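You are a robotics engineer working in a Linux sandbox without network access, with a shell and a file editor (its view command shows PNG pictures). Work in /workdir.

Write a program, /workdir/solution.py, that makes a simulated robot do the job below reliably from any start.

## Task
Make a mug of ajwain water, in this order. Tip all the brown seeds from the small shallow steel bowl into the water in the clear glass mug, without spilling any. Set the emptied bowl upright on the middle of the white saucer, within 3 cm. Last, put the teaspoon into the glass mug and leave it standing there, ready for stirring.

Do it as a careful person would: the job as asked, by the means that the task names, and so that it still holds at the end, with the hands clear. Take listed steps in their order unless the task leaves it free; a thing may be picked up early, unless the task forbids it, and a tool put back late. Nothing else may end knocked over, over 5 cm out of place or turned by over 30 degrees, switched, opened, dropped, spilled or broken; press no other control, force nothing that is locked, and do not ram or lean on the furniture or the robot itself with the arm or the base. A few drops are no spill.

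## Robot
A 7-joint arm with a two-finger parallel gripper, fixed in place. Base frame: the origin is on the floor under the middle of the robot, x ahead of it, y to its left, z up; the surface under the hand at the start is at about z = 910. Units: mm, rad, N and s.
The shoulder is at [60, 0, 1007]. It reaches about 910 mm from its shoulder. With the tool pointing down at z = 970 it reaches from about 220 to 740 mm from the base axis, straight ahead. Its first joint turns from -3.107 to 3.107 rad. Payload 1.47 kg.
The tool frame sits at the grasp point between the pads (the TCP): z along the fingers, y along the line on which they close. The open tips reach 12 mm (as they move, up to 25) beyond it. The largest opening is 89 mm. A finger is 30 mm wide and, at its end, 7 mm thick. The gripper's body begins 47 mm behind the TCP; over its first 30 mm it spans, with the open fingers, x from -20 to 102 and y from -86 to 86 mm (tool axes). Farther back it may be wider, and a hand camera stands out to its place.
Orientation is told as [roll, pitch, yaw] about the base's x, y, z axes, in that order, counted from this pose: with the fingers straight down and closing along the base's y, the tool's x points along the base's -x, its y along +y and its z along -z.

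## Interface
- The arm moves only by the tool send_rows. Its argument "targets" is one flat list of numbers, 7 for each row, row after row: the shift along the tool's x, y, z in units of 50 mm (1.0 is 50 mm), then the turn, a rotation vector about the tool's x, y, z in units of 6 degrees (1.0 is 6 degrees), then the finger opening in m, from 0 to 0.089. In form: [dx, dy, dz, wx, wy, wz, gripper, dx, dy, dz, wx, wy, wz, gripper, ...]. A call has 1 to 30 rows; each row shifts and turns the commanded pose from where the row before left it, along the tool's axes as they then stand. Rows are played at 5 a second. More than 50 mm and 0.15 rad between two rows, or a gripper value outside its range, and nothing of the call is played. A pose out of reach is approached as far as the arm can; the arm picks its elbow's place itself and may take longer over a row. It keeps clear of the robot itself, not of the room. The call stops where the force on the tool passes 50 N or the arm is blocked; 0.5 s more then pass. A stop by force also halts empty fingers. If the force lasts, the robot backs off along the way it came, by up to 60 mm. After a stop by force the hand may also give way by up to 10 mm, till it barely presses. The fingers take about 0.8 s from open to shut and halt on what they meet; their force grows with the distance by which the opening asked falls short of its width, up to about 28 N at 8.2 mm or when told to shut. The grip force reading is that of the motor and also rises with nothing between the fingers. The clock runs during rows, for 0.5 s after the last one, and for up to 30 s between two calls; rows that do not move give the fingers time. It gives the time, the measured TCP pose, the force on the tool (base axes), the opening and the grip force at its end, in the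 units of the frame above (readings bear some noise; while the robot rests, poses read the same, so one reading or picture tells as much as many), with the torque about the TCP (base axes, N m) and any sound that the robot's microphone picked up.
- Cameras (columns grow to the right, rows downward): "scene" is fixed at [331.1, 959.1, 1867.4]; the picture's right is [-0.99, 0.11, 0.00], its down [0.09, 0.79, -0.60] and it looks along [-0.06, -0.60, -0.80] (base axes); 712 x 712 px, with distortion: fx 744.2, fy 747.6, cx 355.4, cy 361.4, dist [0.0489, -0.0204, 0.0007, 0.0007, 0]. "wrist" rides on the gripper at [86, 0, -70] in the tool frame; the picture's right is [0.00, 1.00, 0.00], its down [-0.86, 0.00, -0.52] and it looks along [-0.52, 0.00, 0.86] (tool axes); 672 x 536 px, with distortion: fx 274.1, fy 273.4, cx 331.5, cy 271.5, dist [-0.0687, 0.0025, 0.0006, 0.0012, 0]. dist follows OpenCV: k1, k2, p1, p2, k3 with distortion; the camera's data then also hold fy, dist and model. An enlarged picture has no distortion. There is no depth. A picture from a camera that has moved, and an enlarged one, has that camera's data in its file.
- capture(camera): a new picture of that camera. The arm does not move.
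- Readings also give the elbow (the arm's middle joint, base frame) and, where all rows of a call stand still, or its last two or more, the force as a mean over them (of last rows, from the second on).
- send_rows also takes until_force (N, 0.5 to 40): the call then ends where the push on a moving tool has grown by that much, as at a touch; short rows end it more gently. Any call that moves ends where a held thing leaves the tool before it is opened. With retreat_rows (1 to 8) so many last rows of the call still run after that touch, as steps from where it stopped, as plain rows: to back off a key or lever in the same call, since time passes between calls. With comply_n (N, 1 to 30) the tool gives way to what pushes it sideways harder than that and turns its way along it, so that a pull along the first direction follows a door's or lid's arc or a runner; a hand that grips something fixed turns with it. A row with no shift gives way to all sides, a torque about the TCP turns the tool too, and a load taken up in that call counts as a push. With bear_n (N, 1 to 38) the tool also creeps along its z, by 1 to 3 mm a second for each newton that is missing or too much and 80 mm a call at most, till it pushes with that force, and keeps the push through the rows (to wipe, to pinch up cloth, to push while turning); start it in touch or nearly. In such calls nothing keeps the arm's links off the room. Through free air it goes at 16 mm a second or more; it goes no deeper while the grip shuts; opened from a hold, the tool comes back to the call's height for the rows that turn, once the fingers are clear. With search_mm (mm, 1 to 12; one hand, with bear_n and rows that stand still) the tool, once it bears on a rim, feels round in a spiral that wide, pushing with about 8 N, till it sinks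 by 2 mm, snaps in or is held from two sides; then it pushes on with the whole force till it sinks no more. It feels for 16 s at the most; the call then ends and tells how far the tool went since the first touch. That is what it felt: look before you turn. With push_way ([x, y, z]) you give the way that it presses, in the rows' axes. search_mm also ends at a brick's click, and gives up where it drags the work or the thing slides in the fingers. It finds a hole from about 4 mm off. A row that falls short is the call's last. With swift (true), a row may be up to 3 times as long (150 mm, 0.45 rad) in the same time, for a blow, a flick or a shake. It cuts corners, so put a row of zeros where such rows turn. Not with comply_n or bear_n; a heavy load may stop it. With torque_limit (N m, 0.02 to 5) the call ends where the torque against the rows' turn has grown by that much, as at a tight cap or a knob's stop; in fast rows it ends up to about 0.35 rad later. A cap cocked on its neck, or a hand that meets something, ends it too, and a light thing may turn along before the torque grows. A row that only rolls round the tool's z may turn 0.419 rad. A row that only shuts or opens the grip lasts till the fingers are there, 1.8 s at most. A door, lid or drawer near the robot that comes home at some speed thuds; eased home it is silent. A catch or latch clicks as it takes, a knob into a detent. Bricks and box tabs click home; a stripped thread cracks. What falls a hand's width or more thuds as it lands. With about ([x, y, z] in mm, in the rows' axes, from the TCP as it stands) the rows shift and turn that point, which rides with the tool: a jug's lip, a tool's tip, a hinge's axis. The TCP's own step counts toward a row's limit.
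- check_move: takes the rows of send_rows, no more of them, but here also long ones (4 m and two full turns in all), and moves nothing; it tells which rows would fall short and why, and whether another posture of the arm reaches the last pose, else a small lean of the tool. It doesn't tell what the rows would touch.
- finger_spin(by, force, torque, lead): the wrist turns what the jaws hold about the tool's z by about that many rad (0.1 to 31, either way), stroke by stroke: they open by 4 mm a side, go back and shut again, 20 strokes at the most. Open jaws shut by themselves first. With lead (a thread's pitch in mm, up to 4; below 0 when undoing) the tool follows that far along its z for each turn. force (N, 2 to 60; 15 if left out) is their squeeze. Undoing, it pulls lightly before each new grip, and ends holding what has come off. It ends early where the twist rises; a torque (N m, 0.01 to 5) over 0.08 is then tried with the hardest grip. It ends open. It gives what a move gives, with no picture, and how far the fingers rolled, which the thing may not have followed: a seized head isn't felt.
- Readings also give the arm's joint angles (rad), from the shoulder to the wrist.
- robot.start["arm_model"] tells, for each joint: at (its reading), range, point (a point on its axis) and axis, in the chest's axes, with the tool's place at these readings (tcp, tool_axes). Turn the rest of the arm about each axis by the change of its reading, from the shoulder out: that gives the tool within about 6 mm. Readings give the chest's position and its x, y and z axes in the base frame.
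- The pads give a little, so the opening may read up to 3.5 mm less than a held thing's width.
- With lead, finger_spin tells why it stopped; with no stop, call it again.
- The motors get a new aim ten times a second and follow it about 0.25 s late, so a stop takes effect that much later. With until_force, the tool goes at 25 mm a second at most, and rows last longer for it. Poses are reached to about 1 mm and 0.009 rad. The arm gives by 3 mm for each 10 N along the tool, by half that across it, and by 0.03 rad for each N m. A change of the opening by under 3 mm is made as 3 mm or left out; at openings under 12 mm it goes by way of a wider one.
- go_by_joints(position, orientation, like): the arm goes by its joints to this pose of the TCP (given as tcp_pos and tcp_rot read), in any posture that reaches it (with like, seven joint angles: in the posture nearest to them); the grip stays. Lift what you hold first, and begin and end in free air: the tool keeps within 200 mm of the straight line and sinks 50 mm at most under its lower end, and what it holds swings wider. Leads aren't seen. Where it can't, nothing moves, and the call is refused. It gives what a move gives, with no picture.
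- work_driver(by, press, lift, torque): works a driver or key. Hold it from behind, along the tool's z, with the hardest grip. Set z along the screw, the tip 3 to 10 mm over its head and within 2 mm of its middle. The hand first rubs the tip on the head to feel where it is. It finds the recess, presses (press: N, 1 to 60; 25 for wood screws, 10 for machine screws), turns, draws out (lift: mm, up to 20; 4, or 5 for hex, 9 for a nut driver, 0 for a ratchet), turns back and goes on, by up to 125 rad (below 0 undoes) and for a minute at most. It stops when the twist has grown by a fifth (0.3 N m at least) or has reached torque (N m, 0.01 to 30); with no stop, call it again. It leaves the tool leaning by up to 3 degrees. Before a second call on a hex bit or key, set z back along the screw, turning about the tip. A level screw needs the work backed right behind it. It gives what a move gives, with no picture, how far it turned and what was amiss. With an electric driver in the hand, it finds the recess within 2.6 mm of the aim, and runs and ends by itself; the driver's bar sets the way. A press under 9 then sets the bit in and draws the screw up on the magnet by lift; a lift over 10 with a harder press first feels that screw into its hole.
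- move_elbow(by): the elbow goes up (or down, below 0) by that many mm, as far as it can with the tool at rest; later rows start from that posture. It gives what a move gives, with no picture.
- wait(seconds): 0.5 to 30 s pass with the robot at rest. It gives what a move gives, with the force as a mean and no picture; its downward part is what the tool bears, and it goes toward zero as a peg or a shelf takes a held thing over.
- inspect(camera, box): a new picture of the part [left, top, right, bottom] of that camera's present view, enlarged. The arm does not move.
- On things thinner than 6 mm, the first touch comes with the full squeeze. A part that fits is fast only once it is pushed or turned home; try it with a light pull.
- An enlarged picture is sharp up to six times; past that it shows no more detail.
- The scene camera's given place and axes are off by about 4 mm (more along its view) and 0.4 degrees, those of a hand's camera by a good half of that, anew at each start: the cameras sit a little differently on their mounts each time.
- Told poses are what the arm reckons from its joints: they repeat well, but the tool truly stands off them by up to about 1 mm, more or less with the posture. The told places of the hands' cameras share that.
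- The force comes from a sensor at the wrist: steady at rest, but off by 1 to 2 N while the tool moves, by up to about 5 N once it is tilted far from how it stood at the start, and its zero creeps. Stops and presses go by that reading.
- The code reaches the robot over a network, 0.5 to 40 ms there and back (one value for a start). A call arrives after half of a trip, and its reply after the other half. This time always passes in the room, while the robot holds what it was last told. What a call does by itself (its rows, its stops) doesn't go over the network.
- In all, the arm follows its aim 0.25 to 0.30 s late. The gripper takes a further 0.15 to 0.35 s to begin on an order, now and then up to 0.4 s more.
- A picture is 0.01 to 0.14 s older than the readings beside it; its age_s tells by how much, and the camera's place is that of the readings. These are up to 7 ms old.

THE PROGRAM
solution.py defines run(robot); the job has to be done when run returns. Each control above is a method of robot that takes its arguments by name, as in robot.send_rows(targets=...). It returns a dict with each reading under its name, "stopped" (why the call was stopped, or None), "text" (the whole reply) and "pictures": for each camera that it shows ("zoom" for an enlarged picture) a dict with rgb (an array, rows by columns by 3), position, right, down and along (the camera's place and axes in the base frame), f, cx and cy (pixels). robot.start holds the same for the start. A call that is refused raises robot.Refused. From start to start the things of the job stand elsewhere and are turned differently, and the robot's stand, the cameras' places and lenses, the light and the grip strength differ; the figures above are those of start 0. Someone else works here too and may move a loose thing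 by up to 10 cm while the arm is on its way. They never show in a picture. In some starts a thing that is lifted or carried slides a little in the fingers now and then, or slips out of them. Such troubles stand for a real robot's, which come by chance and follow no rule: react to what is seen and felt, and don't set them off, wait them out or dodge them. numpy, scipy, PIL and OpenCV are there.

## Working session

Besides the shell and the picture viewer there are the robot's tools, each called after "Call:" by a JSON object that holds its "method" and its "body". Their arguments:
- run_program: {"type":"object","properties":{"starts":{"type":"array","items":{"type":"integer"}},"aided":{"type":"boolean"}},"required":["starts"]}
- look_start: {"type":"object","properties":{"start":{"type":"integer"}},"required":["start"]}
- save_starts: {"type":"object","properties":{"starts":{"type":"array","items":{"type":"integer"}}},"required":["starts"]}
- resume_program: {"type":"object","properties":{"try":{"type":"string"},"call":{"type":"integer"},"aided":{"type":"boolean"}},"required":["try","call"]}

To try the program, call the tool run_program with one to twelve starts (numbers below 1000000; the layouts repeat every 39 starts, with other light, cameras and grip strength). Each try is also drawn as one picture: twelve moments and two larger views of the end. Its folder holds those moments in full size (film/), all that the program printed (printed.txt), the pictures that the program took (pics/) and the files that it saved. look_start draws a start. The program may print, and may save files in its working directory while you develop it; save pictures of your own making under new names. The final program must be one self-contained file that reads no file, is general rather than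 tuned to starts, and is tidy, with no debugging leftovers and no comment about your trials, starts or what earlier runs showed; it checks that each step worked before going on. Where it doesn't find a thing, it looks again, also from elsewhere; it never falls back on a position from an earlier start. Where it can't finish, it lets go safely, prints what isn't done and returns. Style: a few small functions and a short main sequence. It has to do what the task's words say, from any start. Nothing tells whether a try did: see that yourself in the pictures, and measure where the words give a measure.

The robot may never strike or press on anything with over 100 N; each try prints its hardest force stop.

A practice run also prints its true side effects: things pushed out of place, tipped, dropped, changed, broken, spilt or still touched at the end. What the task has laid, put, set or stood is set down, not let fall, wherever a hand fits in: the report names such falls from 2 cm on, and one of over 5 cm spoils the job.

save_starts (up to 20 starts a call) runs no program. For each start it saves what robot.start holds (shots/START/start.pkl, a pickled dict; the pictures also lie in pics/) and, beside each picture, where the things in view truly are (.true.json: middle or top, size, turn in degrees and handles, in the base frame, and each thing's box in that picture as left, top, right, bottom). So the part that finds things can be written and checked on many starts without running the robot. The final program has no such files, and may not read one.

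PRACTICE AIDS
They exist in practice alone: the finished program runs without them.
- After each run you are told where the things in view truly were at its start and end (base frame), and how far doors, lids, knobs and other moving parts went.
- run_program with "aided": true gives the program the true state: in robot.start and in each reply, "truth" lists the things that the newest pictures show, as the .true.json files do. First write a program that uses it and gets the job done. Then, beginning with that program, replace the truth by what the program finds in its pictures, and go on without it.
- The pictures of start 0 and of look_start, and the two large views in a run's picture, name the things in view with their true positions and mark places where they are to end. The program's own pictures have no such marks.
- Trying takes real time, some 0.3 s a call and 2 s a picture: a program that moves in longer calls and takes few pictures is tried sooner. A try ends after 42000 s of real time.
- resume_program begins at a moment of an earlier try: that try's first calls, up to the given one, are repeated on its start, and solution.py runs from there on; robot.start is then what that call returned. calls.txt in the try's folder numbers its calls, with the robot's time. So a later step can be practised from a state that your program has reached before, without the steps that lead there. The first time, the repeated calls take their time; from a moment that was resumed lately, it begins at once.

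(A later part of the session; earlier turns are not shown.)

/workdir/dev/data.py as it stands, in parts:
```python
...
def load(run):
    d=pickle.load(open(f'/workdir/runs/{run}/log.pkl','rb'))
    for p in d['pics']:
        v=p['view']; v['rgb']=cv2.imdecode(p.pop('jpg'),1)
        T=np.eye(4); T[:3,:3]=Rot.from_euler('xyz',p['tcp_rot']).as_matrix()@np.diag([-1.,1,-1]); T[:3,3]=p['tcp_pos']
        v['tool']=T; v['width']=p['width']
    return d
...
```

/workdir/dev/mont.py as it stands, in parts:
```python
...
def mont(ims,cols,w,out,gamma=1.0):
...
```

```bash
cd /workdir; cut -c1-260 runs/013_start47/log.txt; cat dev/data.py dev/ev.py dev/mont.py
```

```text
3 raise_elbow<survey t=7.5 p=[177.7, 371.8, 1250.0] F=[0.0, 0.4, 0.0] w=88.8 ff=0.0 q=[0.9, -0.77, 0.2, 2.17, 0.3, 1.01, -0.22] ['out of reach, approached as far as the arm can: row 1']
# survey {'bowl': [np.float64(1.06), np.float64(0.64), np.float64(0.52)], 'mug': [np.float64(1.23), np.float64(0.72), np.float64(0.44)], 'saucer': [np.float64(1.1), np.float64(0.58), np.float64(0.52)], 'spoon': [np.float64(0.99), np.float64(0.69), np.float64(0
# styles [6. 7. 9. 6. 7. 9.]
# plan bowl 84 tried 0 effort 6.5 total 12.2
34 travel<approach<take_bowl<tip_seeds t=62.1 p=[493.9, 386.3, 1069.1] F=[-0.3, 0.9, 0.2] w=28.0 ff=0.0 q=[0.66, 0.15, 0.18, 1.65, -0.32, 1.12, -0.64] 
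35 confirm<approach<take_bowl<tip_seeds PIC  bowl=[535.0, 386.0, 929.0],84.0,0 s mug=[380.0, 228.0, 955.0],-177.0,0 aucer=[25.0, 566.0, 920.0],165.0,0 spoon=[702.0, 37.0, 918.0],35.0,0
# confirm bowl 1.06 [535. 386.] 1.0
36 approach<take_bowl<tip_seeds t=63.5 p=[477.2, 385.5, 996.7] F=[-0.5, 0.2, 0.8] w=28.0 ff=0.0 q=[0.66, 0.14, 0.18, 1.87, -0.36, 0.92, -0.55] 
37 confirm<approach<take_bowl<tip_seeds PIC  bowl=[535.0, 386.0, 929.0],84.0,0 s mug=[380.0, 228.0, 955.0],-177.0,0 aucer=[25.0, 566.0, 920.0],165.0,0 spoon=[702.0, 37.0, 918.0],35.0,0
# confirm bowl 1.05 [535. 387.] 1.0
38 take_bowl<tip_seeds t=66.1 p=[493.4, 386.1, 954.3] F=[-0.5, 0.3, 0.0] w=28.0 ff=0.0 q=[0.65, 0.22, 0.17, 1.89, -0.39, 0.83, -0.53] 
39 set_grip<shut_on<take_bowl<tip_seeds t=68.0 p=[493.3, 386.1, 954.2] F=[-0.6, -0.1, 0.1] w=6.4 ff=27.9 q=[0.65, 0.22, 0.17, 1.89, -0.39, 0.83, -0.53] 
40 take_bowl<tip_seeds t=70.2 p=[492.8, 386.2, 1068.9] F=[0.0, 0.0, -0.9] w=6.4 ff=27.6 q=[0.64, 0.15, 0.19, 1.65, -0.32, 1.12, -0.64] 
41 take_bowl<tip_seeds PIC  bowl=[535.0, 386.0, 1044.0],84.0,0 s mug=[380.0, 228.0, 955.0],-177.0,0 aucer=[25.0, 566.0, 920.0],165.0,0 spoon=[702.0, 37.0, 918.0],35.0,0
# held 1.02 [-1.   2.8  3. ]
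# plan mug 236 tried 0 effort 5.1 total 6.1
43 travel<approach<tip_seeds t=74.1 p=[349.4, 276.9, 1125.9] F=[-0.7, 0.1, -0.4] w=6.4 ff=27.7 q=[0.46, -0.2, 0.04, 1.84, 0.42, 1.62, -0.28] 
44 confirm<approach<tip_seeds PIC  bowl=[358.0, 268.0, 1079.0],41.0,45 s mug=[380.0, 228.0, 955.0],-177.0,0 aucer=[25.0, 566.0, 920.0],165.0,0 spoon=[702.0, 37.0, 918.0],35.0,0
# held 0.71 [-3.   2.8  3. ]
# confirm mug 1.23 [396. 228.] 2.0
45 approach<tip_seeds t=75.2 p=[357.8, 269.9, 1099.8] F=[-0.2, 0.5, -0.3] w=6.4 ff=27.9 q=[0.43, -0.15, -0.03, 1.9, 0.55, 1.64, -0.42] 
46 confirm<approach<tip_seeds PIC  bowl=[361.0, 267.0, 1051.0],42.0,55 s mug=[380.0, 228.0, 955.0],-177.0,0 aucer=[25.0, 566.0, 920.0],165.0,0 spoon=[702.0, 37.0, 918.0],35.0,0
# held 0.8 [-3.   2.8  3. ]
# confirm mug 1.07 [398. 227.] 2.2
47 tip_seeds t=81.9 p=[418.0, 211.1, 1097.7] F=[-0.3, 0.3, -0.9] w=6.4 ff=27.7 q=[0.15, 0.39, -0.19, 1.72, 1.12, 2.27, -0.74] 
48 tip_seeds t=83.0 p=[423.6, 205.3, 1094.0] F=[-0.3, 0.1, -0.6] w=6.4 ff=27.4 q=[0.16, 0.45, -0.23, 1.72, 1.17, 2.34, -0.75] 
49 tip_seeds t=84.5 p=[423.5, 205.3, 1094.0] F=[-0.3, 0.1, -0.6] w=6.4 ff=27.8 q=[0.16, 0.45, -0.23, 1.72, 1.17, 2.34, -0.75] 
50 tip_seeds PIC  bowl=[395.0, 234.0, 1066.0],47.0,115 s mug=[380.0, 228.0, 955.0],-177.0,0 aucer=[25.0, 566.0, 920.0],165.0,0 spoon=[702.0, 37.0, 918.0],35.0,0
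# held 0.89 [0.  1.9 0.7]
51 back_along<tip_seeds t=89.2 p=[350.9, 277.7, 1126.3] F=[-0.5, 0.6, -0.7] w=6.4 ff=27.4 q=[0.49, -0.2, 0.02, 1.83, 0.42, 1.62, -0.28] 
52 tip_seeds PIC  bowl=[360.0, 269.0, 1079.0],41.0,44 s mug=[380.0, 228.0, 955.0],-177.0,0 aucer=[25.0, 566.0, 920.0],165.0,0 spoon=[702.0, 37.0, 918.0],35.0,0
# held 0.65 [-3.   2.8  3. ]
# plan saucer 16 tried 0 effort 4.5 total 4.5
54 travel<approach<put_down<set_bowl t=95.1 p=[-1.3, 526.5, 1077.2] F=[-0.2, 0.4, -0.6] w=6.4 ff=27.6 q=[1.03, -0.05, 0.73, 1.86, -0.22, 1.06, -0.78] 
55 confirm<approach<put_down<set_bowl PIC  bowl=[19.0, 563.0, 1053.0],144.0,0 s mug=[380.0, 228.0, 955.0],-177.0,0 aucer=[25.0, 566.0, 920.0],165.0,0 spoon=[702.0, 37.0, 918.0],35.0,0
# held 1.0 [-1.   1.9  2.7]
# confirm saucer 1.1 [ 25. 566.] 1.0
56 approach<put_down<set_bowl t=96.6 p=[2.0, 526.7, 1012.1] F=[-0.3, 0.6, -0.1] w=6.4 ff=27.5 q=[1.02, -0.02, 0.73, 2.02, -0.28, 0.89, -0.71] 
57 confirm<approach<put_down<set_bowl PIC  bowl=[23.0, 563.0, 987.0],144.0,0 s mug=[380.0, 228.0, 955.0],-177.0,0 aucer=[25.0, 566.0, 920.0],165.0,0 spoon=[702.0, 37.0, 918.0],35.0,0
# held 0.99 [-3.   2.8  5. ]
# confirm saucer 1.1 [ 24. 566.] 1.0
58 put_down<set_bowl t=98.1 p=[-2.0, 525.7, 981.8] F=[0.1, 0.6, -0.2] w=6.4 ff=27.9 q=[1.03, 0.02, 0.74, 2.07, -0.33, 0.82, -0.65] 
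59 put_down<set_bowl t=101.2 p=[-1.9, 526.2, 960.1] F=[-0.2, -0.2, 0.4] w=6.4 ff=28.2 q=[1.03, 0.05, 0.74, 2.1, -0.38, 0.77, -0.61] ['stopped in row 13: the force on the tool changed by as much as was asked; the commanded pose now lies on the r']
60 set_grip<release<put_down<set_bowl t=102.9 p=[-1.9, 526.2, 960.1] F=[-0.1, 0.1, 0.1] w=28.0 ff=0.1 q=[1.03, 0.05, 0.74, 2.1, -0.38, 0.77, -0.61] 
61 release<put_down<set_bowl t=104.2 p=[-9.7, 512.4, 1002.3] F=[0.3, 0.2, 0.1] w=28.0 ff=0.1 q=[1.03, -0.06, 0.74, 2.08, -0.26, 0.86, -0.7] 
62 release<put_down<set_bowl t=105.2 p=[-9.5, 512.8, 1061.7] F=[-0.2, 0.6, -0.6] w=28.0 ff=0.0 q=[1.03, -0.1, 0.73, 1.95, -0.19, 1.02, -0.77] 
63 confirm<set_bowl PIC  bowl=[19.0, 563.0, 936.0],144.0,0 s mug=[380.0, 228.0, 955.0],-177.0,0 aucer=[25.0, 566.0, 920.0],165.0,0 spoon=[702.0, 37.0, 918.0],35.0,0
# confirm bowl 0.95 [ 19. 562.] 6.4
64 confirm<set_bowl PIC  bowl=[19.0, 563.0, 936.0],144.0,0 s mug=[380.0, 228.0, 955.0],-177.0,0 aucer=[25.0, 566.0, 920.0],165.0,0 spoon=[702.0, 37.0, 918.0],35.0,0
# confirm saucer 1.1 [ 25. 567.] 1.4
# styles [ 35.  38.  38.  39.  65.  55. 156.  92.]
# plan spoon 0 tried 0 effort 15.8 total 51.1
66 travel<approach<take_spoon<stand_spoon t=113.9 p=[488.6, 166.9, 1055.6] F=[-0.3, 0.4, -0.1] w=28.0 ff=0.0 q=[0.53, -0.31, -0.23, 2.21, 0.2, 0.94, -0.99] 
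67 travel<approach<take_spoon<stand_spoon t=117.9 p=[692.0, 26.2, 1053.0] F=[-0.4, 0.3, 0.2] w=28.0 ff=0.0 q=[0.32, 0.24, -0.42, 1.67, 0.55, 0.9, -0.96] 
68 confirm<approach<take_spoon<stand_spoon PIC  bowl=[19.0, 563.0, 936.0],144.0,0 s mug=[380.0, 228.0, 955.0],-177.0,0 aucer=[25.0, 566.0, 920.0],165.0,0 spoon=[702.0, 37.0, 918.0],35.0,0
# confirm spoon 1.05 [705.  37.] 3.2
69 approach<take_spoon<stand_spoon t=119.5 p=[688.7, 26.1, 972.6] F=[-0.3, 0.3, 0.3] w=28.0 ff=0.0 q=[0.31, 0.29, -0.38, 1.83, 0.65, 0.71, -1.06] 
70 confirm<approach<take_spoon<stand_spoon PIC  bowl=[19.0, 563.0, 936.0],144.0,0 s mug=[380.0, 228.0, 955.0],-177.0,0 aucer=[25.0, 566.0, 920.0],165.0,0 spoon=[702.0, 37.0, 918.0],35.0,0
# confirm spoon 1.12 [703.3  35.9] 2.0
71 take_spoon<stand_spoon t=121.3 p=[687.2, 24.2, 944.3] F=[-0.2, 0.2, 0.4] w=28.0 ff=0.2 q=[0.34, 0.32, -0.4, 1.87, 0.72, 0.66, -1.13] 
72 take_spoon<stand_spoon t=123.1 p=[686.8, 24.5, 939.5] F=[-0.7, 0.3, 0.7] w=28.0 ff=0.2 q=[0.33, 0.33, -0.4, 1.87, 0.73, 0.65, -1.14] ['stopped in row 6: the force on the tool changed by as much as was asked; the commanded pose now lies on the ro']
73 set_grip<shut_on<take_spoon<stand_spoon t=125.0 p=[686.8, 24.4, 939.6] F=[-0.5, -0.1, 0.5] w=7.2 ff=28.1 q=[0.33, 0.33, -0.4, 1.87, 0.73, 0.65, -1.14] 
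74 take_spoon<stand_spoon t=127.2 p=[685.5, 24.0, 1054.1] F=[-0.1, 0.2, 0.0] w=7.2 ff=28.2 q=[0.35, 0.21, -0.44, 1.71, 0.54, 0.88, -0.94] 
75 take_spoon<stand_spoon PIC  bowl=[19.0, 563.0, 936.0],144.0,0 s mug=[380.0, 228.0, 955.0],-177.0,0 aucer=[25.0, 566.0, 920.0],165.0,0 spoon=[702.0, 36.0, 1032.0],35.0,3
# plan mug 42 tried 0 effort 37.4 total 37.4
77 travel<approach<stand_spoon t=132.7 p=[427.4, 197.0, 1134.4] F=[-0.3, 0.2, -0.1] w=7.2 ff=27.4 q=[0.52, 0.11, -0.45, 1.57, 0.68, 1.98, 0.96] 
78 confirm<approach<stand_spoon PIC  bowl=[19.0, 563.0, 936.0],144.0,0 s mug=[380.0, 228.0, 955.0],-177.0,0 aucer=[25.0, 566.0, 920.0],165.0,0 spoon=[416.0, 209.0, 1110.0],-44.0,76
# confirm mug 0.92 [395. 227.] 3.0
79 approach<stand_spoon t=133.8 p=[396.5, 225.1, 1114.1] F=[0.1, 0.3, 0.2] w=7.2 ff=28.1 q=[0.58, -0.0, -0.4, 1.75, 0.66, 1.85, 1.0] 
80 confirm<approach<stand_spoon PIC  bowl=[19.0, 563.0, 936.0],144.0,0 s mug=[380.0, 228.0, 955.0],-177.0,0 aucer=[25.0, 566.0, 920.0],165.0,0 spoon=[385.0, 237.0, 1089.0],-44.0,76
# confirm mug 0.48 [396. 230.] 3.2
81 approach<stand_spoon t=135.0 p=[424.7, 196.3, 1134.3] F=[0.0, 0.6, -0.4] w=7.2 ff=28.3 q=[0.52, 0.1, -0.44, 1.58, 0.68, 1.98, 0.96] 
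82 find_again<approach<stand_spoon PIC  bowl=[19.0, 563.0, 936.0],144.0,0 s mug=[380.0, 228.0, 955.0],-177.0,0 aucer=[25.0, 566.0, 920.0],165.0,0 spoon=[413.0, 208.0, 1109.0],-44.0,76
# plan mug 0 tried 0 effort 1.4 total 1.4
84 travel<find_again<approach<stand_spoon t=137.3 p=[390.3, 113.6, 1174.0] F=[-0.3, 0.4, -0.4] w=7.2 ff=28.1 q=[0.43, -0.01, -0.5, 1.58, 0.59, 2.15, 0.89] 
85 find_again<approach<stand_spoon PIC  bowl=[19.0, 563.0, 936.0],144.0,0 s mug=[380.0, 228.0, 955.0],-177.0,0 aucer=[25.0, 566.0, 920.0],165.0,0 spoon=[379.0, 125.0, 1149.0],-44.0,76
# plan mug 0 tried 0 effort 0.4 total 0.4
87 travel<find_again<approach<stand_spoon t=139.7 p=[336.9, 216.7, 1174.4] F=[-0.1, 0.3, -0.2] w=7.2 ff=28.2 q=[0.65, -0.21, -0.4, 1.8, 0.64, 1.91, 1.15] 
88 find_again<approach<stand_spoon PIC  bowl=[19.0, 563.0, 936.0],144.0,0 s mug=[380.0, 228.0, 955.0],-177.0,0 aucer=[25.0, 566.0, 920.0],165.0,0 spoon=[325.0, 228.0, 1150.0],-43.0,76
# again mug 1.01 [395. 227.]
# plan mug 42 tried 0 effort 36.4 total 36.4
90 travel<approach<stand_spoon t=142.0 p=[424.8, 196.4, 1134.1] F=[-0.5, 0.2, -0.5] w=7.2 ff=28.0 q=[0.56, 0.1, -0.49, 1.58, 0.68, 1.98, 0.96] 
91 confirm<approach<stand_spoon PIC  bowl=[19.0, 563.0, 936.0],144.0,0 s mug=[380.0, 228.0, 955.0],-177.0,0 aucer=[25.0, 566.0, 920.0],165.0,0 spoon=[413.0, 208.0, 1109.0],-44.0,76
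# confirm mug 0.91 [395. 226.] 1.0
92 approach<stand_spoon t=143.2 p=[396.2, 224.4, 1114.2] F=[-0.2, 0.4, 0.0] w=7.2 ff=28.0 q=[0.62, -0.0, -0.44, 1.75, 0.66, 1.85, 1.0] 
93 confirm<approach<stand_spoon PIC  bowl=[19.0, 563.0, 936.0],144.0,0 s mug=[380.0, 228.0, 955.0],-177.0,0 aucer=[25.0, 566.0, 920.0],165.0,0 spoon=[385.0, 236.0, 1090.0],-44.0,76
# confirm mug 0.51 [396. 230.] 4.1
94 approach<stand_spoon t=144.4 p=[424.5, 195.9, 1134.1] F=[-0.1, 0.3, -0.7] w=7.2 ff=28.3 q=[0.56, 0.1, -0.48, 1.58, 0.68, 1.98, 0.96] 
95 find_again<approach<stand_spoon PIC  bowl=[19.0, 563.0, 936.0],144.0,0 s mug=[380.0, 228.0, 955.0],-177.0,0 aucer=[25.0, 566.0, 920.0],165.0,0 spoon=[413.0, 208.0, 1109.0],-44.0,76
# plan mug 0 tried 0 effort 1.4 total 1.4
97 travel<find_again<approach<stand_spoon t=146.6 p=[390.0, 112.8, 1173.5] F=[0.0, 0.5, -0.4] w=7.2 ff=27.7 q=[0.47, -0.02, -0.54, 1.58, 0.59, 2.15, 0.89] 
98 find_again<approach<stand_spoon PIC  bowl=[19.0, 563.0, 936.0],144.0,0 s mug=[380.0, 228.0, 955.0],-177.0,0 aucer=[25.0, 566.0, 920.0],165.0,0 spoon=[378.0, 124.0, 1149.0],-44.0,76
# plan mug 0 tried 0 effort 0.4 total 0.4
100 travel<find_again<approach<stand_spoon t=149.0 p=[337.0, 216.2, 1173.5] F=[0.0, 0.5, -0.1] w=7.2 ff=28.1 q=[0.58, -0.2, -0.34, 1.8, 0.65, 1.92, 1.14] 
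101 find_again<approach<stand_spoon PIC  bowl=[19.0, 563.0, 936.0],144.0,0 s mug=[380.0, 228.0, 955.0],-177.0,0 aucer=[25.0, 566.0, 920.0],165.0,0 spoon=[326.0, 228.0, 1149.0],-44.0,76
# again mug 1.06 [395. 226.]
# plan mug 42 tried 0 effort 36.3 total 36.3
103 travel<approach<stand_spoon t=151.3 p=[425.3, 196.3, 1134.4] F=[-0.3, 0.2, 0.0] w=7.2 ff=28.0 q=[0.5, 0.1, -0.42, 1.58, 0.68, 1.98, 0.96] 
104 confirm<approach<stand_spoon PIC  bowl=[19.0, 563.0, 936.0],144.0,0 s mug=[380.0, 228.0, 955.0],-177.0,0 aucer=[25.0, 566.0, 920.0],165.0,0 spoon=[414.0, 208.0, 1109.0],-44.0,76
# confirm mug 0.89 [395. 227.] 1.0
105 approach<stand_spoon t=152.4 p=[396.0, 225.6, 1114.2] F=[-0.5, 0.4, -0.3] w=7.2 ff=27.8 q=[0.56, -0.0, -0.37, 1.75, 0.66, 1.85, 1.0] 
106 confirm<approach<stand_spoon PIC  bowl=[19.0, 563.0, 936.0],144.0,0 s mug=[380.0, 228.0, 955.0],-177.0,0 aucer=[25.0, 566.0, 920.0],165.0,0 spoon=[385.0, 237.0, 1089.0],-44.0,76
# confirm mug 0.45 [396. 230.] 3.2
107 approach<stand_spoon t=153.8 p=[424.4, 197.0, 1133.7] F=[-0.5, 0.2, 0.0] w=7.2 ff=27.7 q=[0.49, 0.1, -0.41, 1.58, 0.68, 1.97, 0.96] 
108 find_again<approach<stand_spoon PIC  bowl=[19.0, 563.0, 936.0],144.0,0 s mug=[380.0, 228.0, 955.0],-177.0,0 aucer=[25.0, 566.0, 920.0],165.0,0 spoon=[413.0, 209.0, 1109.0],-44.0,76
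# plan mug 0 tried 0 effort 1.4 total 1.4
110 travel<find_again<approach<stand_spoon t=156.0 p=[390.0, 114.0, 1174.0] F=[0.1, 0.4, -0.5] w=7.2 ff=27.7 q=[0.4, -0.01, -0.48, 1.58, 0.59, 2.15, 0.9] 
111 find_again<approach<stand_spoon PIC  bowl=[19.0, 563.0, 936.0],144.0,0 s mug=[380.0, 228.0, 955.0],-177.0,0 aucer=[25.0, 566.0, 920.0],165.0,0 spoon=[379.0, 126.0, 1149.0],-44.0,76
# plan mug 0 tried 0 effort 0.4 total 0.4
113 travel<find_again<approach<stand_spoon t=158.4 p=[336.4, 217.2, 1174.1] F=[-0.3, 0.4, -0.3] w=7.2 ff=27.4 q=[0.61, -0.21, -0.37, 1.8, 0.64, 1.92, 1.15] 
114 find_again<approach<stand_spoon PIC  bowl=[19.0, 563.0, 936.0],144.0,0 s mug=[380.0, 228.0, 955.0],-177.0,0 aucer=[25.0, 566.0, 920.0],165.0,0 spoon=[325.0, 229.0, 1149.0],-43.0,76
# again mug 1.01 [395. 227.]
# plan mug 42 tried 0 effort 36.4 total 36.4
116 travel<approach<stand_spoon t=160.7 p=[425.1, 196.9, 1134.7] F=[-0.1, 0.6, 0.3] w=7.2 ff=28.4 q=[0.53, 0.1, -0.46, 1.58, 0.68, 1.98, 0.96] 
117 confirm<approach<stand_spoon PIC  bowl=[19.0, 563.0, 936.0],144.0,0 s mug=[380.0, 228.0, 955.0],-177.0,0 aucer=[25.0, 566.0, 920.0],165.0,0 spoon=[414.0, 209.0, 1110.0],-44.0,76
# confirm mug 0.82 [395. 228.] 1.0
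118 approach<stand_spoon t=161.9 p=[396.4, 226.4, 1113.9] F=[0.0, 0.1, 0.0] w=7.2 ff=28.0 q=[0.59, -0.0, -0.4, 1.75, 0.67, 1.84, 1.0] 
119 confirm<approach<stand_spoon PIC  bowl=[19.0, 563.0, 936.0],144.0,0 s mug=[380.0, 228.0, 955.0],-177.0,0 aucer=[25.0, 566.0, 920.0],165.0,0 spoon=[385.0, 238.0, 1089.0],-44.0,76
# confirm mug 0.49 [395. 229.] 1.0
120 approach<stand_spoon t=163.2 p=[424.9, 197.6, 1134.2] F=[0.3, 0.8, -0.5] w=7.2 ff=27.7 q=[0.53, 0.1, -0.45, 1.58, 0.68, 1.97, 0.96] 
121 find_again<approach<stand_spoon PIC  bowl=[19.0, 563.0, 936.0],144.0,0 s mug=[380.0, 228.0, 955.0],-177.0,0 aucer=[25.0, 566.0, 920.0],165.0,0 spoon=[413.0, 209.0, 1109.0],-44.0,76
# plan mug 0 tried 0 effort 1.4 total 1.4
123 travel<find_again<approach<stand_spoon t=165.5 p=[390.4, 114.4, 1173.0] F=[0.2, 0.7, -0.3] w=7.2 ff=28.2 q=[0.44, -0.01, -0.51, 1.58, 0.59, 2.14, 0.89] 
124 find_again<approach<stand_spoon PIC  bowl=[19.0, 563.0, 936.0],144.0,0 s mug=[380.0, 228.0, 955.0],-177.0,0 aucer=[25.0, 566.0, 920.0],165.0,0 spoon=[379.0, 126.0, 1148.0],-44.0,76
# plan mug 0 tried 0 effort 0.4 total 0.4
126 travel<find_again<approach<stand_spoon t=167.9 p=[337.0, 217.8, 1173.4] F=[-0.1, 0.2, -0.5] w=7.2 ff=28.1 q=[0.55, -0.2, -0.32, 1.8, 0.65, 1.92, 1.14] 
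127 find_again<approach<stand_spoon PIC  bowl=[19.0, 563.0, 936.0],144.0,0 s mug=[380.0, 228.0, 955.0],-177.0,0 aucer=[25.0, 566.0, 920.0],165.0,0 spoon=[325.0, 229.0, 1148.0],-44.0,76
# again mug 1.04 [395. 226.]
# SL Trouble: stand_spoon the mug does not stay put
< truncated lines 130-153 >
... t=182.6 p=[393.4, 183.6, 1133.2] F=[-0.2, 0.2, 0.1] w=7.2 ff=27.8 q=[0.35, -0.52, -0.23, 2.25, 0.71, 1.33, 1.56] 
147 find_again<approach<stand_spoon PIC  bowl=[19.0, 563.0, 936.0],144.0,0 s mug=[380.0, 228.0, 955.0],-177.0,0 aucer=[25.0, 566.0, 920.0],165.0,0 spoon=[393.0, 200.0, 1109.0],-90.0,76
# plan mug 0 tried 0 effort 1.4 total 1.4
149 travel<find_again<approach<stand_spoon t=184.9 p=[359.4, 99.8, 1173.0] F=[-0.2, 0.2, 0.0] w=7.2 ff=27.8 q=[0.3, -0.63, -0.38, 2.18, 0.59, 1.57, 1.56] 
150 find_again<approach<stand_spoon PIC  bowl=[19.0, 563.0, 936.0],144.0,0 s mug=[380.0, 228.0, 955.0],-177.0,0 aucer=[25.0, 566.0, 920.0],165.0,0 spoon=[359.0, 116.0, 1148.0],-90.0,76
# plan mug 0 tried 0 effort 0.4 total 0.4
152 travel<find_again<approach<stand_spoon t=187.3 p=[305.3, 202.6, 1172.7] F=[-0.3, 0.2, -0.3] w=7.2 ff=28.1 q=[0.31, -0.8, -0.11, 2.34, 0.72, 1.42, 1.75] 
153 find_again<approach<stand_spoon PIC  bowl=[19.0, 563.0, 936.0],144.0,0 s mug=[380.0, 228.0, 955.0],-177.0,0 aucer=[25.0, 566.0, 920.0],165.0,0 spoon=[305.0, 219.0, 1148.0],-90.0,76
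# again mug 0.76 [396. 226.]
# plan mug 36 tried 0 effort 36.2 total 36.2
155 travel<approach<stand_spoon t=189.5 p=[395.9, 183.5, 1133.1] F=[-0.2, 0.2, -0.2] w=7.2 ff=27.7 q=[0.34, -0.5, -0.22, 2.24, 0.72, 1.33, 1.56] 
156 confirm<approach<stand_spoon PIC  bowl=[19.0, 563.0, 936.0],144.0,0 s mug=[380.0, 228.0, 955.0],-177.0,0 aucer=[25.0, 566.0, 920.0],165.0,0 spoon=[396.0, 200.0, 1108.0],-90.0,76
# confirm mug 0.94 [394. 227.] 2.2
157 approach<stand_spoon t=190.7 p=[393.7, 224.7, 1113.6] F=[0.2, 0.0, 0.1] w=7.2 ff=27.9 q=[0.37, -0.49, -0.14, 2.3, 0.77, 1.22, 1.57] 
158 confirm<approach<stand_spoon PIC  bowl=[19.0, 563.0, 936.0],144.0,0 s mug=[380.0, 228.0, 955.0],-177.0,0 aucer=[25.0, 566.0, 920.0],165.0,0 spoon=[393.0, 241.0, 1089.0],-90.0,76
# confirm mug 0.47 [395. 226.] 1.4
159 approach<stand_spoon t=191.9 p=[393.3, 184.4, 1133.0] F=[0.0, 0.3, -0.4] w=7.2 ff=27.7 q=[0.33, -0.51, -0.21, 2.25, 0.72, 1.33, 1.56] 
160 find_again<approach<stand_spoon PIC  bowl=[19.0, 563.0, 936.0],144.0,0 s mug=[380.0, 228.0, 955.0],-177.0,0 aucer=[25.0, 566.0, 920.0],165.0,0 spoon=[393.0, 201.0, 1108.0],-90.0,76
# plan mug 0 tried 0 effort 1.4 total 1.4
162 travel<find_again<approach<stand_spoon t=194.1 p=[359.3, 100.6, 1173.0] F=[0.3, 0.1, -0.4] w=7.2 ff=28.2 q=[0.28, -0.62, -0.36, 2.18, 0.6, 1.57, 1.55] 
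163 find_again<approach<stand_spoon PIC  bowl=[19.0, 563.0, 936.0],144.0,0 s mug=[380.0, 228.0, 955.0],-177.0,0 aucer=[25.0, 566.0, 920.0],165.0,0 spoon=[359.0, 117.0, 1148.0],-90.0,76
# plan mug 0 tried 0 effort 0.4 total 0.4
165 travel<find_again<approach<stand_spoon t=196.6 p=[306.0, 204.2, 1172.6] F=[-0.1, 0.0, -0.2] w=7.2 ff=27.6 q=[0.29, -0.79, -0.09, 2.34, 0.73, 1.42, 1.74] 
166 find_again<approach<stand_spoon PIC  bowl=[19.0, 563.0, 936.0],144.0,0 s mug=[380.0, 228.0, 955.0],-177.0,0 aucer=[25.0, 566.0, 920.0],165.0,0 spoon=[306.0, 220.0, 1148.0],-90.0,76
# again mug 0.8 [396. 225.]
# plan mug 36 tried 0 effort 36.1 total 36.1
168 travel<approach<stand_spoon t=198.8 p=[396.0, 182.0, 1133.2] F=[-0.3, 0.4, 0.1] w=7.2 ff=27.7 q=[0.29, -0.5, -0.19, 2.24, 0.74, 1.35, 1.54] 
169 confirm<approach<stand_spoon PIC  bowl=[19.0, 563.0, 936.0],144.0,0 s mug=[380.0, 228.0, 955.0],-177.0,0 aucer=[25.0, 566.0, 920.0],165.0,0 spoon=[396.0, 199.0, 1108.0],-90.0,76
# confirm mug 0.84 [397. 226.] 1.4
170 approach<stand_spoon t=200.0 p=[396.4, 224.5, 1113.1] F=[-0.2, 0.4, -0.2] w=7.2 ff=28.5 q=[0.32, -0.48, -0.1, 2.29, 0.79, 1.23, 1.56] 
171 confirm<approach<stand_spoon PIC  bowl=[19.0, 563.0, 936.0],144.0,0 s mug=[380.0, 228.0, 955.0],-177.0,0 aucer=[25.0, 566.0, 920.0],165.0,0 spoon=[396.0, 241.0, 1088.0],-90.0,76
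# confirm mug 0.42 [395. 226.] 2.0
172 approach<stand_spoon t=201.2 p=[396.8, 183.1, 1133.2] F=[-0.3, 0.3, -0.1] w=7.2 ff=27.4 q=[0.28, -0.5, -0.18, 2.24, 0.74, 1.35, 1.54] 
173 find_again<approach<stand_spoon PIC  bowl=[19.0, 563.0, 936.0],144.0,0 s mug=[380.0, 228.0, 955.0],-177.0,0 aucer=[25.0, 566.0, 920.0],165.0,0 spoon=[397.0, 200.0, 1108.0],-90.0,76
# plan mug 0 tried 0 effort 1.4 total 1.4
175 travel<find_again<approach<stand_spoon t=203.4 p=[362.1, 99.8, 1173.0] F=[0.1, 0.3, -0.2] w=7.2 ff=27.9 q=[0.23, -0.6, -0.34, 2.17, 0.62, 1.59, 1.52] 
176 find_again<approach<stand_spoon PIC  bowl=[19.0, 563.0, 936.0],144.0,0 s mug=[380.0, 228.0, 955.0],-177.0,0 aucer=[25.0, 566.0, 920.0],165.0,0 spoon=[362.0, 116.0, 1148.0],-90.0,76
# plan mug 0 tried 0 effort 0.4 total 0.4
178 travel<find_again<approach<stand_spoon t=205.9 p=[308.4, 203.1, 1173.1] F=[0.1, 0.4, -0.2] w=7.2 ff=28.1 q=[0.27, -0.78, -0.09, 2.33, 0.74, 1.43, 1.73] 
179 find_again<approach<stand_spoon PIC  bowl=[19.0, 563.0, 936.0],144.0,0 s mug=[380.0, 228.0, 955.0],-177.0,0 aucer=[25.0, 566.0, 920.0],165.0,0 spoon=[308.0, 220.0, 1148.0],-90.0,76
# again mug 0.85 [397. 226.]
# SL Trouble: stand_spoon the mug does not stay put
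# plan mug 36 tried 0 effort 36.2 total 36.2
181 travel<approach<stand_spoon t=208.2 p=[397.2, 183.0, 1133.2] F=[-0.3, 0.2, -0.3] w=7.2 ff=27.7 q=[0.27, -0.5, -0.17, 2.24, 0.74, 1.35, 1.53] 
182 confirm<approach<stand_spoon PIC  bowl=[19.0, 563.0, 936.0],144.0,0 s mug=[380.0, 228.0, 955.0],-177.0,0 aucer=[25.0, 566.0, 920.0],165.0,0 spoon=[397.0, 200.0, 1109.0],-90.0,76
# confirm mug 0.85 [396. 227.] 1.4
183 approach<stand_spoon t=209.4 p=[396.0, 225.1, 1112.5] F=[-0.2, 0.1, 0.0] w=7.2 ff=28.2 q=[0.3, -0.48, -0.09, 2.29, 0.8, 1.23, 1.55] 
184 confirm<approach<stand_spoon PIC  bowl=[19.0, 563.0, 936.0],144.0,0 s mug=[380.0, 228.0, 955.0],-177.0,0 aucer=[25.0, 566.0, 920.0],165.0,0 spoon=[396.0, 242.0, 1088.0],-90.0,76
# confirm mug 0.51 [395. 226.] 1.4
185 approach<stand_spoon t=210.6 p=[396.0, 184.2, 1132.4] F=[-0.2, 0.0, -0.4] w=7.2 ff=28.3 q=[0.26, -0.5, -0.16, 2.24, 0.74, 1.35, 1.53] 
186 find_again<approach<stand_spoon PIC  bowl=[19.0, 563.0, 936.0],144.0,0 s mug=[380.0, 228.0, 955.0],-177.0,0 aucer=[25.0, 566.0, 920.0],165.0,0 spoon=[396.0, 201.0, 1108.0],-90.0,76
# plan mug 0 tried 0 effort 1.4 total 1.4
188 travel<find_again<approach<stand_spoon t=212.8 p=[361.6, 101.4, 1172.6] F=[-1.0, 0.5, -0.3] w=7.2 ff=27.2 q=[0.19, -0.59, -0.31, 2.17, 0.64, 1.6, 1.51] 
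189 find_again<approach<stand_spoon PIC  bowl=[19.0, 563.0, 936.0],144.0,0 s mug=[380.0, 228.0, 955.0],-177.0,0 aucer=[25.0, 566.0, 920.0],165.0,0 spoon=[361.0, 118.0, 1148.0],-90.0,76
# plan mug 0 tried 0 effort 0.4 total 0.4
191 travel<find_again<approach<stand_spoon t=215.2 p=[308.2, 204.2, 1172.3] F=[-0.4, 0.2, -0.1] w=7.2 ff=27.9 q=[0.23, -0.78, -0.06, 2.33, 0.75, 1.44, 1.71] 
192 find_again<approach<stand_spoon PIC  bowl=[19.0, 563.0, 936.0],144.0,0 s mug=[380.0, 228.0, 955.0],-177.0,0 aucer=[25.0, 566.0, 920.0],165.0,0 spoon=[308.0, 220.0, 1148.0],-90.0,76
# again mug 0.86 [396. 225.]
# plan mug 36 tried 0 effort 36.1 total 36.1
194 travel<approach<stand_spoon t=217.5 p=[396.5, 182.4, 1133.0] F=[-0.3, 0.2, -0.1] w=7.2 ff=27.7 q=[0.23, -0.49, -0.14, 2.24, 0.76, 1.36, 1.52] 
195 confirm<approach<stand_spoon PIC  bowl=[19.0, 563.0, 936.0],144.0,0 s mug=[380.0, 228.0, 955.0],-177.0,0 aucer=[25.0, 566.0, 920.0],165.0,0 spoon=[396.0, 199.0, 1108.0],-90.0,76
# confirm mug 0.95 [396. 226.] 1.0
196 approach<stand_spoon t=218.7 p=[395.9, 223.9, 1113.2] F=[-0.2, 0.4, 0.0] w=7.2 ff=28.0 q=[0.26, -0.48, -0.06, 2.29, 0.81, 1.25, 1.54] 
197 confirm<approach<stand_spoon PIC  bowl=[19.0, 563.0, 936.0],144.0,0 s mug=[380.0, 228.0, 955.0],-177.0,0 aucer=[25.0, 566.0, 920.0],165.0,0 spoon=[396.0, 240.0, 1088.0],-90.0,76
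# confirm mug 0.56 [395. 227.] 1.4
198 approach<stand_spoon t=219.9 p=[395.9, 182.8, 1132.6] F=[-0.2, 0.2, -0.3] w=7.2 ff=27.9 q=[0.22, -0.49, -0.14, 2.24, 0.76, 1.37, 1.52] 
199 find_again<approach<stand_spoon PIC  bowl=[19.0, 563.0, 936.0],144.0,0 s mug=[380.0, 228.0, 955.0],-177.0,0 aucer=[25.0, 566.0, 920.0],165.0,0 spoon=[396.0, 199.0, 1108.0],-90.0,76
# plan mug 0 tried 0 effort 1.4 total 1.4
201 travel<find_again<approach<stand_spoon t=222.1 p=[361.5, 100.0, 1172.0] F=[0.2, 0.3, -0.4] w=7.2 ff=28.1 q=[0.18, -0.59, -0.3, 2.17, 0.64, 1.6, 1.5] 
202 find_again<approach<stand_spoon PIC  bowl=[19.0, 563.0, 936.0],144.0,0 s mug=[380.0, 228.0, 955.0],-177.0,0 aucer=[25.0, 566.0, 920.0],165.0,0 spoon=[362.0, 117.0, 1147.0],-90.0,76
# plan mug 0 tried 0 effort 0.4 total 0.4
204 travel<find_again<approach<stand_spoon t=224.6 p=[307.9, 203.2, 1172.3] F=[-0.2, 0.1, 0.1] w=7.2 ff=27.8 q=[0.2, -0.78, -0.05, 2.33, 0.77, 1.46, 1.7] 
205 find_again<approach<stand_spoon PIC  bowl=[19.0, 563.0, 936.0],144.0,0 s mug=[380.0, 228.0, 955.0],-177.0,0 aucer=[25.0, 566.0, 920.0],165.0,0 spoon=[308.0, 220.0, 1148.0],-90.0,76
# again mug 0.75 [396. 226.]
# plan mug 36 tried 0 effort 36.2 total 36.2
207 travel<approach<stand_spoon t=226.8 p=[397.0, 183.7, 1132.9] F=[0.4, 0.1, -0.1] w=7.2 ff=27.8 q=[0.2, -0.49, -0.12, 2.23, 0.77, 1.37, 1.52] 
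208 confirm<approach<stand_spoon PIC  bowl=[19.0, 563.0, 936.0],144.0,0 s mug=[380.0, 228.0, 955.0],-177.0,0 aucer=[25.0, 566.0, 920.0],165.0,0 spoon=[397.0, 200.0, 1108.0],-90.0,76
# confirm mug 0.88 [394. 227.] 2.2
209 approach<stand_spoon t=228.0 p=[394.2, 224.8, 1112.4] F=[0.0, 0.1, 0.1] w=7.2 ff=27.8 q=[0.23, -0.48, -0.03, 2.29, 0.82, 1.26, 1.53] 
210 confirm<approach<stand_spoon PIC  bowl=[19.0, 563.0, 936.0],144.0,0 s mug=[380.0, 228.0, 955.0],-177.0,0 aucer=[25.0, 566.0, 920.0],165.0,0 spoon=[394.0, 241.0, 1088.0],-90.0,76
# confirm mug 0.52 [395. 226.] 1.4
211 approach<stand_spoon t=229.2 p=[394.5, 183.9, 1132.4] F=[-0.1, -0.1, -0.3] w=7.2 ff=28.5 q=[0.19, -0.5, -0.11, 2.24, 0.77, 1.37, 1.52] 
212 find_again<approach<stand_spoon PIC  bowl=[19.0, 563.0, 936.0],144.0,0 s mug=[380.0, 228.0, 955.0],-177.0,0 aucer=[25.0, 566.0, 920.0],165.0,0 spoon=[394.0, 200.0, 1108.0],-90.0,76
# plan mug 0 tried 0 effort 1.4 total 1.4
214 travel<find_again<approach<stand_spoon t=231.5 p=[359.2, 101.3, 1172.1] F=[0.2, 0.2, -0.1] w=7.2 ff=27.7 q=[0.14, -0.59, -0.28, 2.17, 0.65, 1.61, 1.5] 
215 find_again<approach<stand_spoon PIC  bowl=[19.0, 563.0, 936.0],144.0,0 s mug=[380.0, 228.0, 955.0],-177.0,0 aucer=[25.0, 566.0, 920.0],165.0,0 spoon=[359.0, 118.0, 1147.0],-90.0,76
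# plan mug 0 tried 0 effort 0.4 total 0.4
217 travel<find_again<approach<stand_spoon t=234.0 p=[306.0, 203.5, 1172.8] F=[0.0, 0.2, -0.1] w=7.2 ff=28.1 q=[0.17, -0.78, -0.03, 2.33, 0.78, 1.48, 1.69] 
218 find_again<approach<stand_spoon PIC  bowl=[19.0, 563.0, 936.0],144.0,0 s mug=[380.0, 228.0, 955.0],-177.0,0 aucer=[25.0, 566.0, 920.0],165.0,0 spoon=[306.0, 220.0, 1148.0],-89.0,76
# again mug 0.81 [396. 225.]
# plan mug 36 tried 0 effort 36.1 total 36.1
220 travel<approach<stand_spoon t=236.3 p=[396.5, 182.6, 1132.6] F=[0.3, 0.2, -0.1] w=7.2 ff=27.1 q=[0.16, -0.49, -0.09, 2.23, 0.78, 1.38, 1.5] 
221 confirm<approach<stand_spoon PIC  bowl=[19.0, 563.0, 936.0],144.0,0 s mug=[380.0, 228.0, 955.0],-177.0,0 aucer=[25.0, 566.0, 920.0],165.0,0 spoon=[396.0, 199.0, 1108.0],-90.0,76
# confirm mug 0.86 [396. 226.] 1.0
222 approach<stand_spoon t=237.5 p=[396.2, 224.0, 1112.6] F=[0.2, -0.1, 0.3] w=7.2 ff=27.1 q=[0.2, -0.47, -0.01, 2.28, 0.83, 1.27, 1.52] 
223 confirm<approach<stand_spoon PIC  bowl=[19.0, 563.0, 936.0],144.0,0 s mug=[380.0, 228.0, 955.0],-177.0,0 aucer=[25.0, 566.0, 920.0],165.0,0 spoon=[396.0, 240.0, 1088.0],-90.0,76
# confirm mug 0.53 [396. 227.] 1.0
224 approach<stand_spoon t=238.7 p=[396.5, 184.0, 1132.9] F=[-0.1, 0.5, 0.0] w=7.2 ff=27.9 q=[0.16, -0.49, -0.09, 2.23, 0.78, 1.38, 1.5] 
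225 find_again<approach<stand_spoon PIC  bowl=[19.0, 563.0, 936.0],144.0,0 s mug=[380.0, 228.0, 955.0],-177.0,0 aucer=[25.0, 566.0, 920.0],165.0,0 spoon=[396.0, 200.0, 1108.0],-89.0,76
# plan mug 0 tried 0 effort 1.4 total 1.4
227 travel<find_again<approach<stand_spoon t=240.9 p=[361.1, 100.6, 1172.1] F=[-0.2, 0.2, -0.3] w=7.2 ff=27.6 q=[0.12, -0.58, -0.26, 2.16, 0.66, 1.62, 1.48] 
228 find_again<approach<stand_spoon PIC  bowl=[19.0, 563.0, 936.0],144.0,0 s mug=[380.0, 228.0, 955.0],-177.0,0 aucer=[25.0, 566.0, 920.0],165.0,0 spoon=[361.0, 117.0, 1147.0],-90.0,76
# plan mug 0 tried 0 effort 0.4 total 0.4
230 travel<find_again<approach<stand_spoon t=243.3 p=[308.1, 203.4, 1172.0] F=[0.0, 0.0, -0.1] w=7.2 ff=27.8 q=[0.14, -0.78, -0.01, 2.33, 0.79, 1.49, 1.68] 
231 find_again<approach<stand_spoon PIC  bowl=[19.0, 563.0, 936.0],144.0,0 s mug=[380.0, 228.0, 955.0],-177.0,0 aucer=[25.0, 566.0, 920.0],165.0,0 spoon=[308.0, 220.0, 1147.0],-90.0,76
# again mug 0.81 [396. 226.]
# SL Trouble: stand_spoon the mug does not stay put
# Not done stand_spoon
import pickle,glob,cv2,numpy as np,sys
sys.path.insert(0,'/workdir/dev')
from mont import mont
from scipy.spatial.transform import Rotation as Rot
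def load(run):
    d=pickle.load(open(f'/workdir/runs/{run}/log.pkl','rb'))
    for p in d['pics']:
        v=p['view']; v['rgb']=cv2.imdecode(p.pop('jpg'),1)
        T=np.eye(4); T[:3,:3]=Rot.from_euler('xyz',p['tcp_rot']).as_matrix()@np.diag([-1.,1,-1]); T[:3,3]=p['tcp_pos']
        v['tool']=T; v['width']=p['width']
    return d
SURV={s:f'008_start{s}' for s in (0,1,2,3,5,6,7,8,9,10,11)}; SURV.update({s:f'009_start{s}' for s in (4,12,13,14,16,17,18,19)}); SURV[15]='007_start15'
SURV=dict(sorted(SURV.items()))
def truepose(t,kind):
    t=t[dict(bowl="seed bowl", mug="glass mug", saucer="saucer", spoon="teaspoon")[kind]]
    c=np.array(t['centre'][:2]); y=np.radians(t['yaw'])
    return (c-15*np.array([np.cos(y),np.sin(y)]) if kind=='mug' else c),y
S2={s:f'{"010" if s<49 else "011"}_start{s}' for s in range(39,59)}
import sys,time; sys.path.insert(0,'/workdir/dev')
from data import *
import types
P=types.ModuleType('P')
exec(''.join(open('/workdir/dev/'+f).read() for f in (sys.modules['__main__'].__dict__.get('PARTS') or ('p_motion.py','p_vision.py'))),P.__dict__)
globals().update({k:v for k,v in P.__dict__.items() if not k.startswith('__')})
np.set_printoptions(precision=2,suppress=True,linewidth=220)
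def mkview(p,load=None,mount=None): v=p['view']; return View(v,v['tool'],v['width'],np.eye(4) if mount is None else mount,load)
def tpose(t,kind):
    c,y=truepose(t,kind); return shift(np.r_[c,910])@turn(Z,y if kind=='spoon' else 0.)
def other(c,r=30):
    S,G=match.last; S=np.where(np.linalg.norm(G[...,:2]-c[:2],axis=-1)>r,S,0); i=S.argmax(); return S.max(),G.reshape(-1,3)[i]
import sys,cv2,numpy as np
def mont(ims,cols,w,out,gamma=1.0):
    h=max(int(i.shape[0]*w/i.shape[1]) for i in ims); T=[]
    for i in ims:
        r=cv2.resize(i,(w,int(i.shape[0]*w/i.shape[1])),interpolation=cv2.INTER_AREA if w<i.shape[1] else cv2.INTER_CUBIC)
        if r.ndim==2: r=np.dstack([r]*3)
        T.append(np.pad(r,((0,h-r.shape[0]),(0,0),(0,0))))
    while len(T)%cols: T.append(T[0]*0)
    m=np.vstack([np.hstack(T[k:k+cols]) for k in range(0,len(T),cols)])
    if gamma!=1: m=(255*(m/255.)**gamma).astype(np.uint8)
    cv2.imwrite(out,m)
if __name__=='__main__':
    mont([cv2.imread(f) for f in sys.argv[4:]],int(sys.argv[1]),int(sys.argv[2]),'/tmp/m.png',float(sys.argv[3]))
```

```bash
cd /workdir; cat > dev/show.py <<'E'
# usage: show.py run cols w n1 n2 ...
import sys; sys.path.insert(0,'/workdir/dev')
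from data import *
run=sys.argv[1]; d=load(run); want=list(map(int,sys.argv[4:]))
ims=[]
for n in want:
    p=[p for p in d['pics'] if p['n']==n][0]; im=p['view']['rgb'][...,::-1].copy()
    cv2.putText(im,f"{n} {p['where'][:30]}",(5,20),0,0.7,(0,255,255),2); ims.append(im)
mont(ims,int(sys.argv[2]),int(sys.argv[3]),'/tmp/m.png')
E
cat > dev/lg.sh <<'E'
# compact log: lg.sh run [from] [to]
grep -v PIC /workdir/runs/$1/log.txt | sed -e 's/np.float64//g' -e 's/ q=\[[^]]*\]//' -e 's/<approach//' -e 's/<tip_seeds//' -e 's/<stand_spoon//' -e 's/<set_bowl//' -e 's/ ff=[0-9.]*//' | cut -c1-170 | sed -n "${2:-1},${3:-999}p"
E
python3 dev/show.py 013_start47 3 500 44 46 50 52 78 80; sh dev/lg.sh 013_start55 | grep '^#'
```

```text
# survey {'bowl': [(1.06), (0.6), (0.56)], 'mug': [(0.94), (0.66), (0.5)], 'saucer': [(1.1), (0.53), (0.43)], 'spoon': [(0.93), (0.71), (0.63)], 'tumbler': [(1.08), (1.0)
# styles [155.  27.  19.  59.  25.  18.]
# plan bowl 130 tried 0 effort 6.0 total 23.7
# confirm bowl 1.05 [711. 404.] 2.2
# confirm bowl 1.09 [710. 403.] 1.4
# held 0.67 [-3.1  2.8  3.4]
# plan mug 255 tried 0 effort 12.9 total 23.8
# held 0.58 [-3.1  2.8  3.4]
# confirm mug 1.16 [518. 647.] 4.1
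# held 0.57 [-3.1  2.8  3.4]
# confirm mug 1.14 [519. 646.] 1.4
# held 0.85 [-3.1  2.8 -2.6]
# held 0.58 [-2.9  1.9 -0.9]
# plan saucer 13 tried 0 effort 4.5 total 4.5
# held 0.82 [-3.1  2.8  1.4]
# confirm saucer 0.86 [278. 594.] 2.0
# held 0.78 [-2.9  1.9 -2.9]
# confirm saucer 0.77 [278. 595.] 1.0
# confirm bowl 0.98 [269. 604.] 12.7
# SL Trouble: set_bowl the bowl is not on the saucer's middle
# survey {'bowl': [(0.9), (0.66), (0.51)], 'mug': [(0.79), (0.54), (0.46)], 'saucer': [(1.06), (0.59), (0.43)], 'spoon': [(0.98), (0.73), (0.62)], 'tumbler': [(1.04), (1.
# styles [0. 3. 6. 0. 3. 6.]
# plan bowl 88 tried 0 effort 19.6 total 19.6
# confirm bowl 0.91 [274. 601.] 8.1
# confirm bowl 0.96 [277. 607.] 6.7
# held 0.9 [-3.   1.9 -1.3]
# plan saucer 16 tried 0 effort 4.3 total 4.3
# held 0.91 [-3.   1.9 -1.3]
# confirm saucer 1.1 [280. 594.] 2.8
# held 0.89 [-3.   1.9 -1.3]
# confirm saucer 1.09 [278. 594.] 2.0
# confirm bowl 0.97 [270. 591.] 8.5
# confirm saucer 1.1 [279. 593.] 1.4
# styles [ 36.  38.  38.  38.  66.  53. 164.  89.]
# plan spoon 2 tried 0 effort 23.0 total 60.7
# confirm spoon 0.99 [555.8 315.7] 2.2
# confirm spoon 1.09 [554.8 316. ] 1.0
# plan mug 30 tried 0 effort 44.1 total 44.1
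# SL Trouble: stand_spoon it slipped out of the fingers
```

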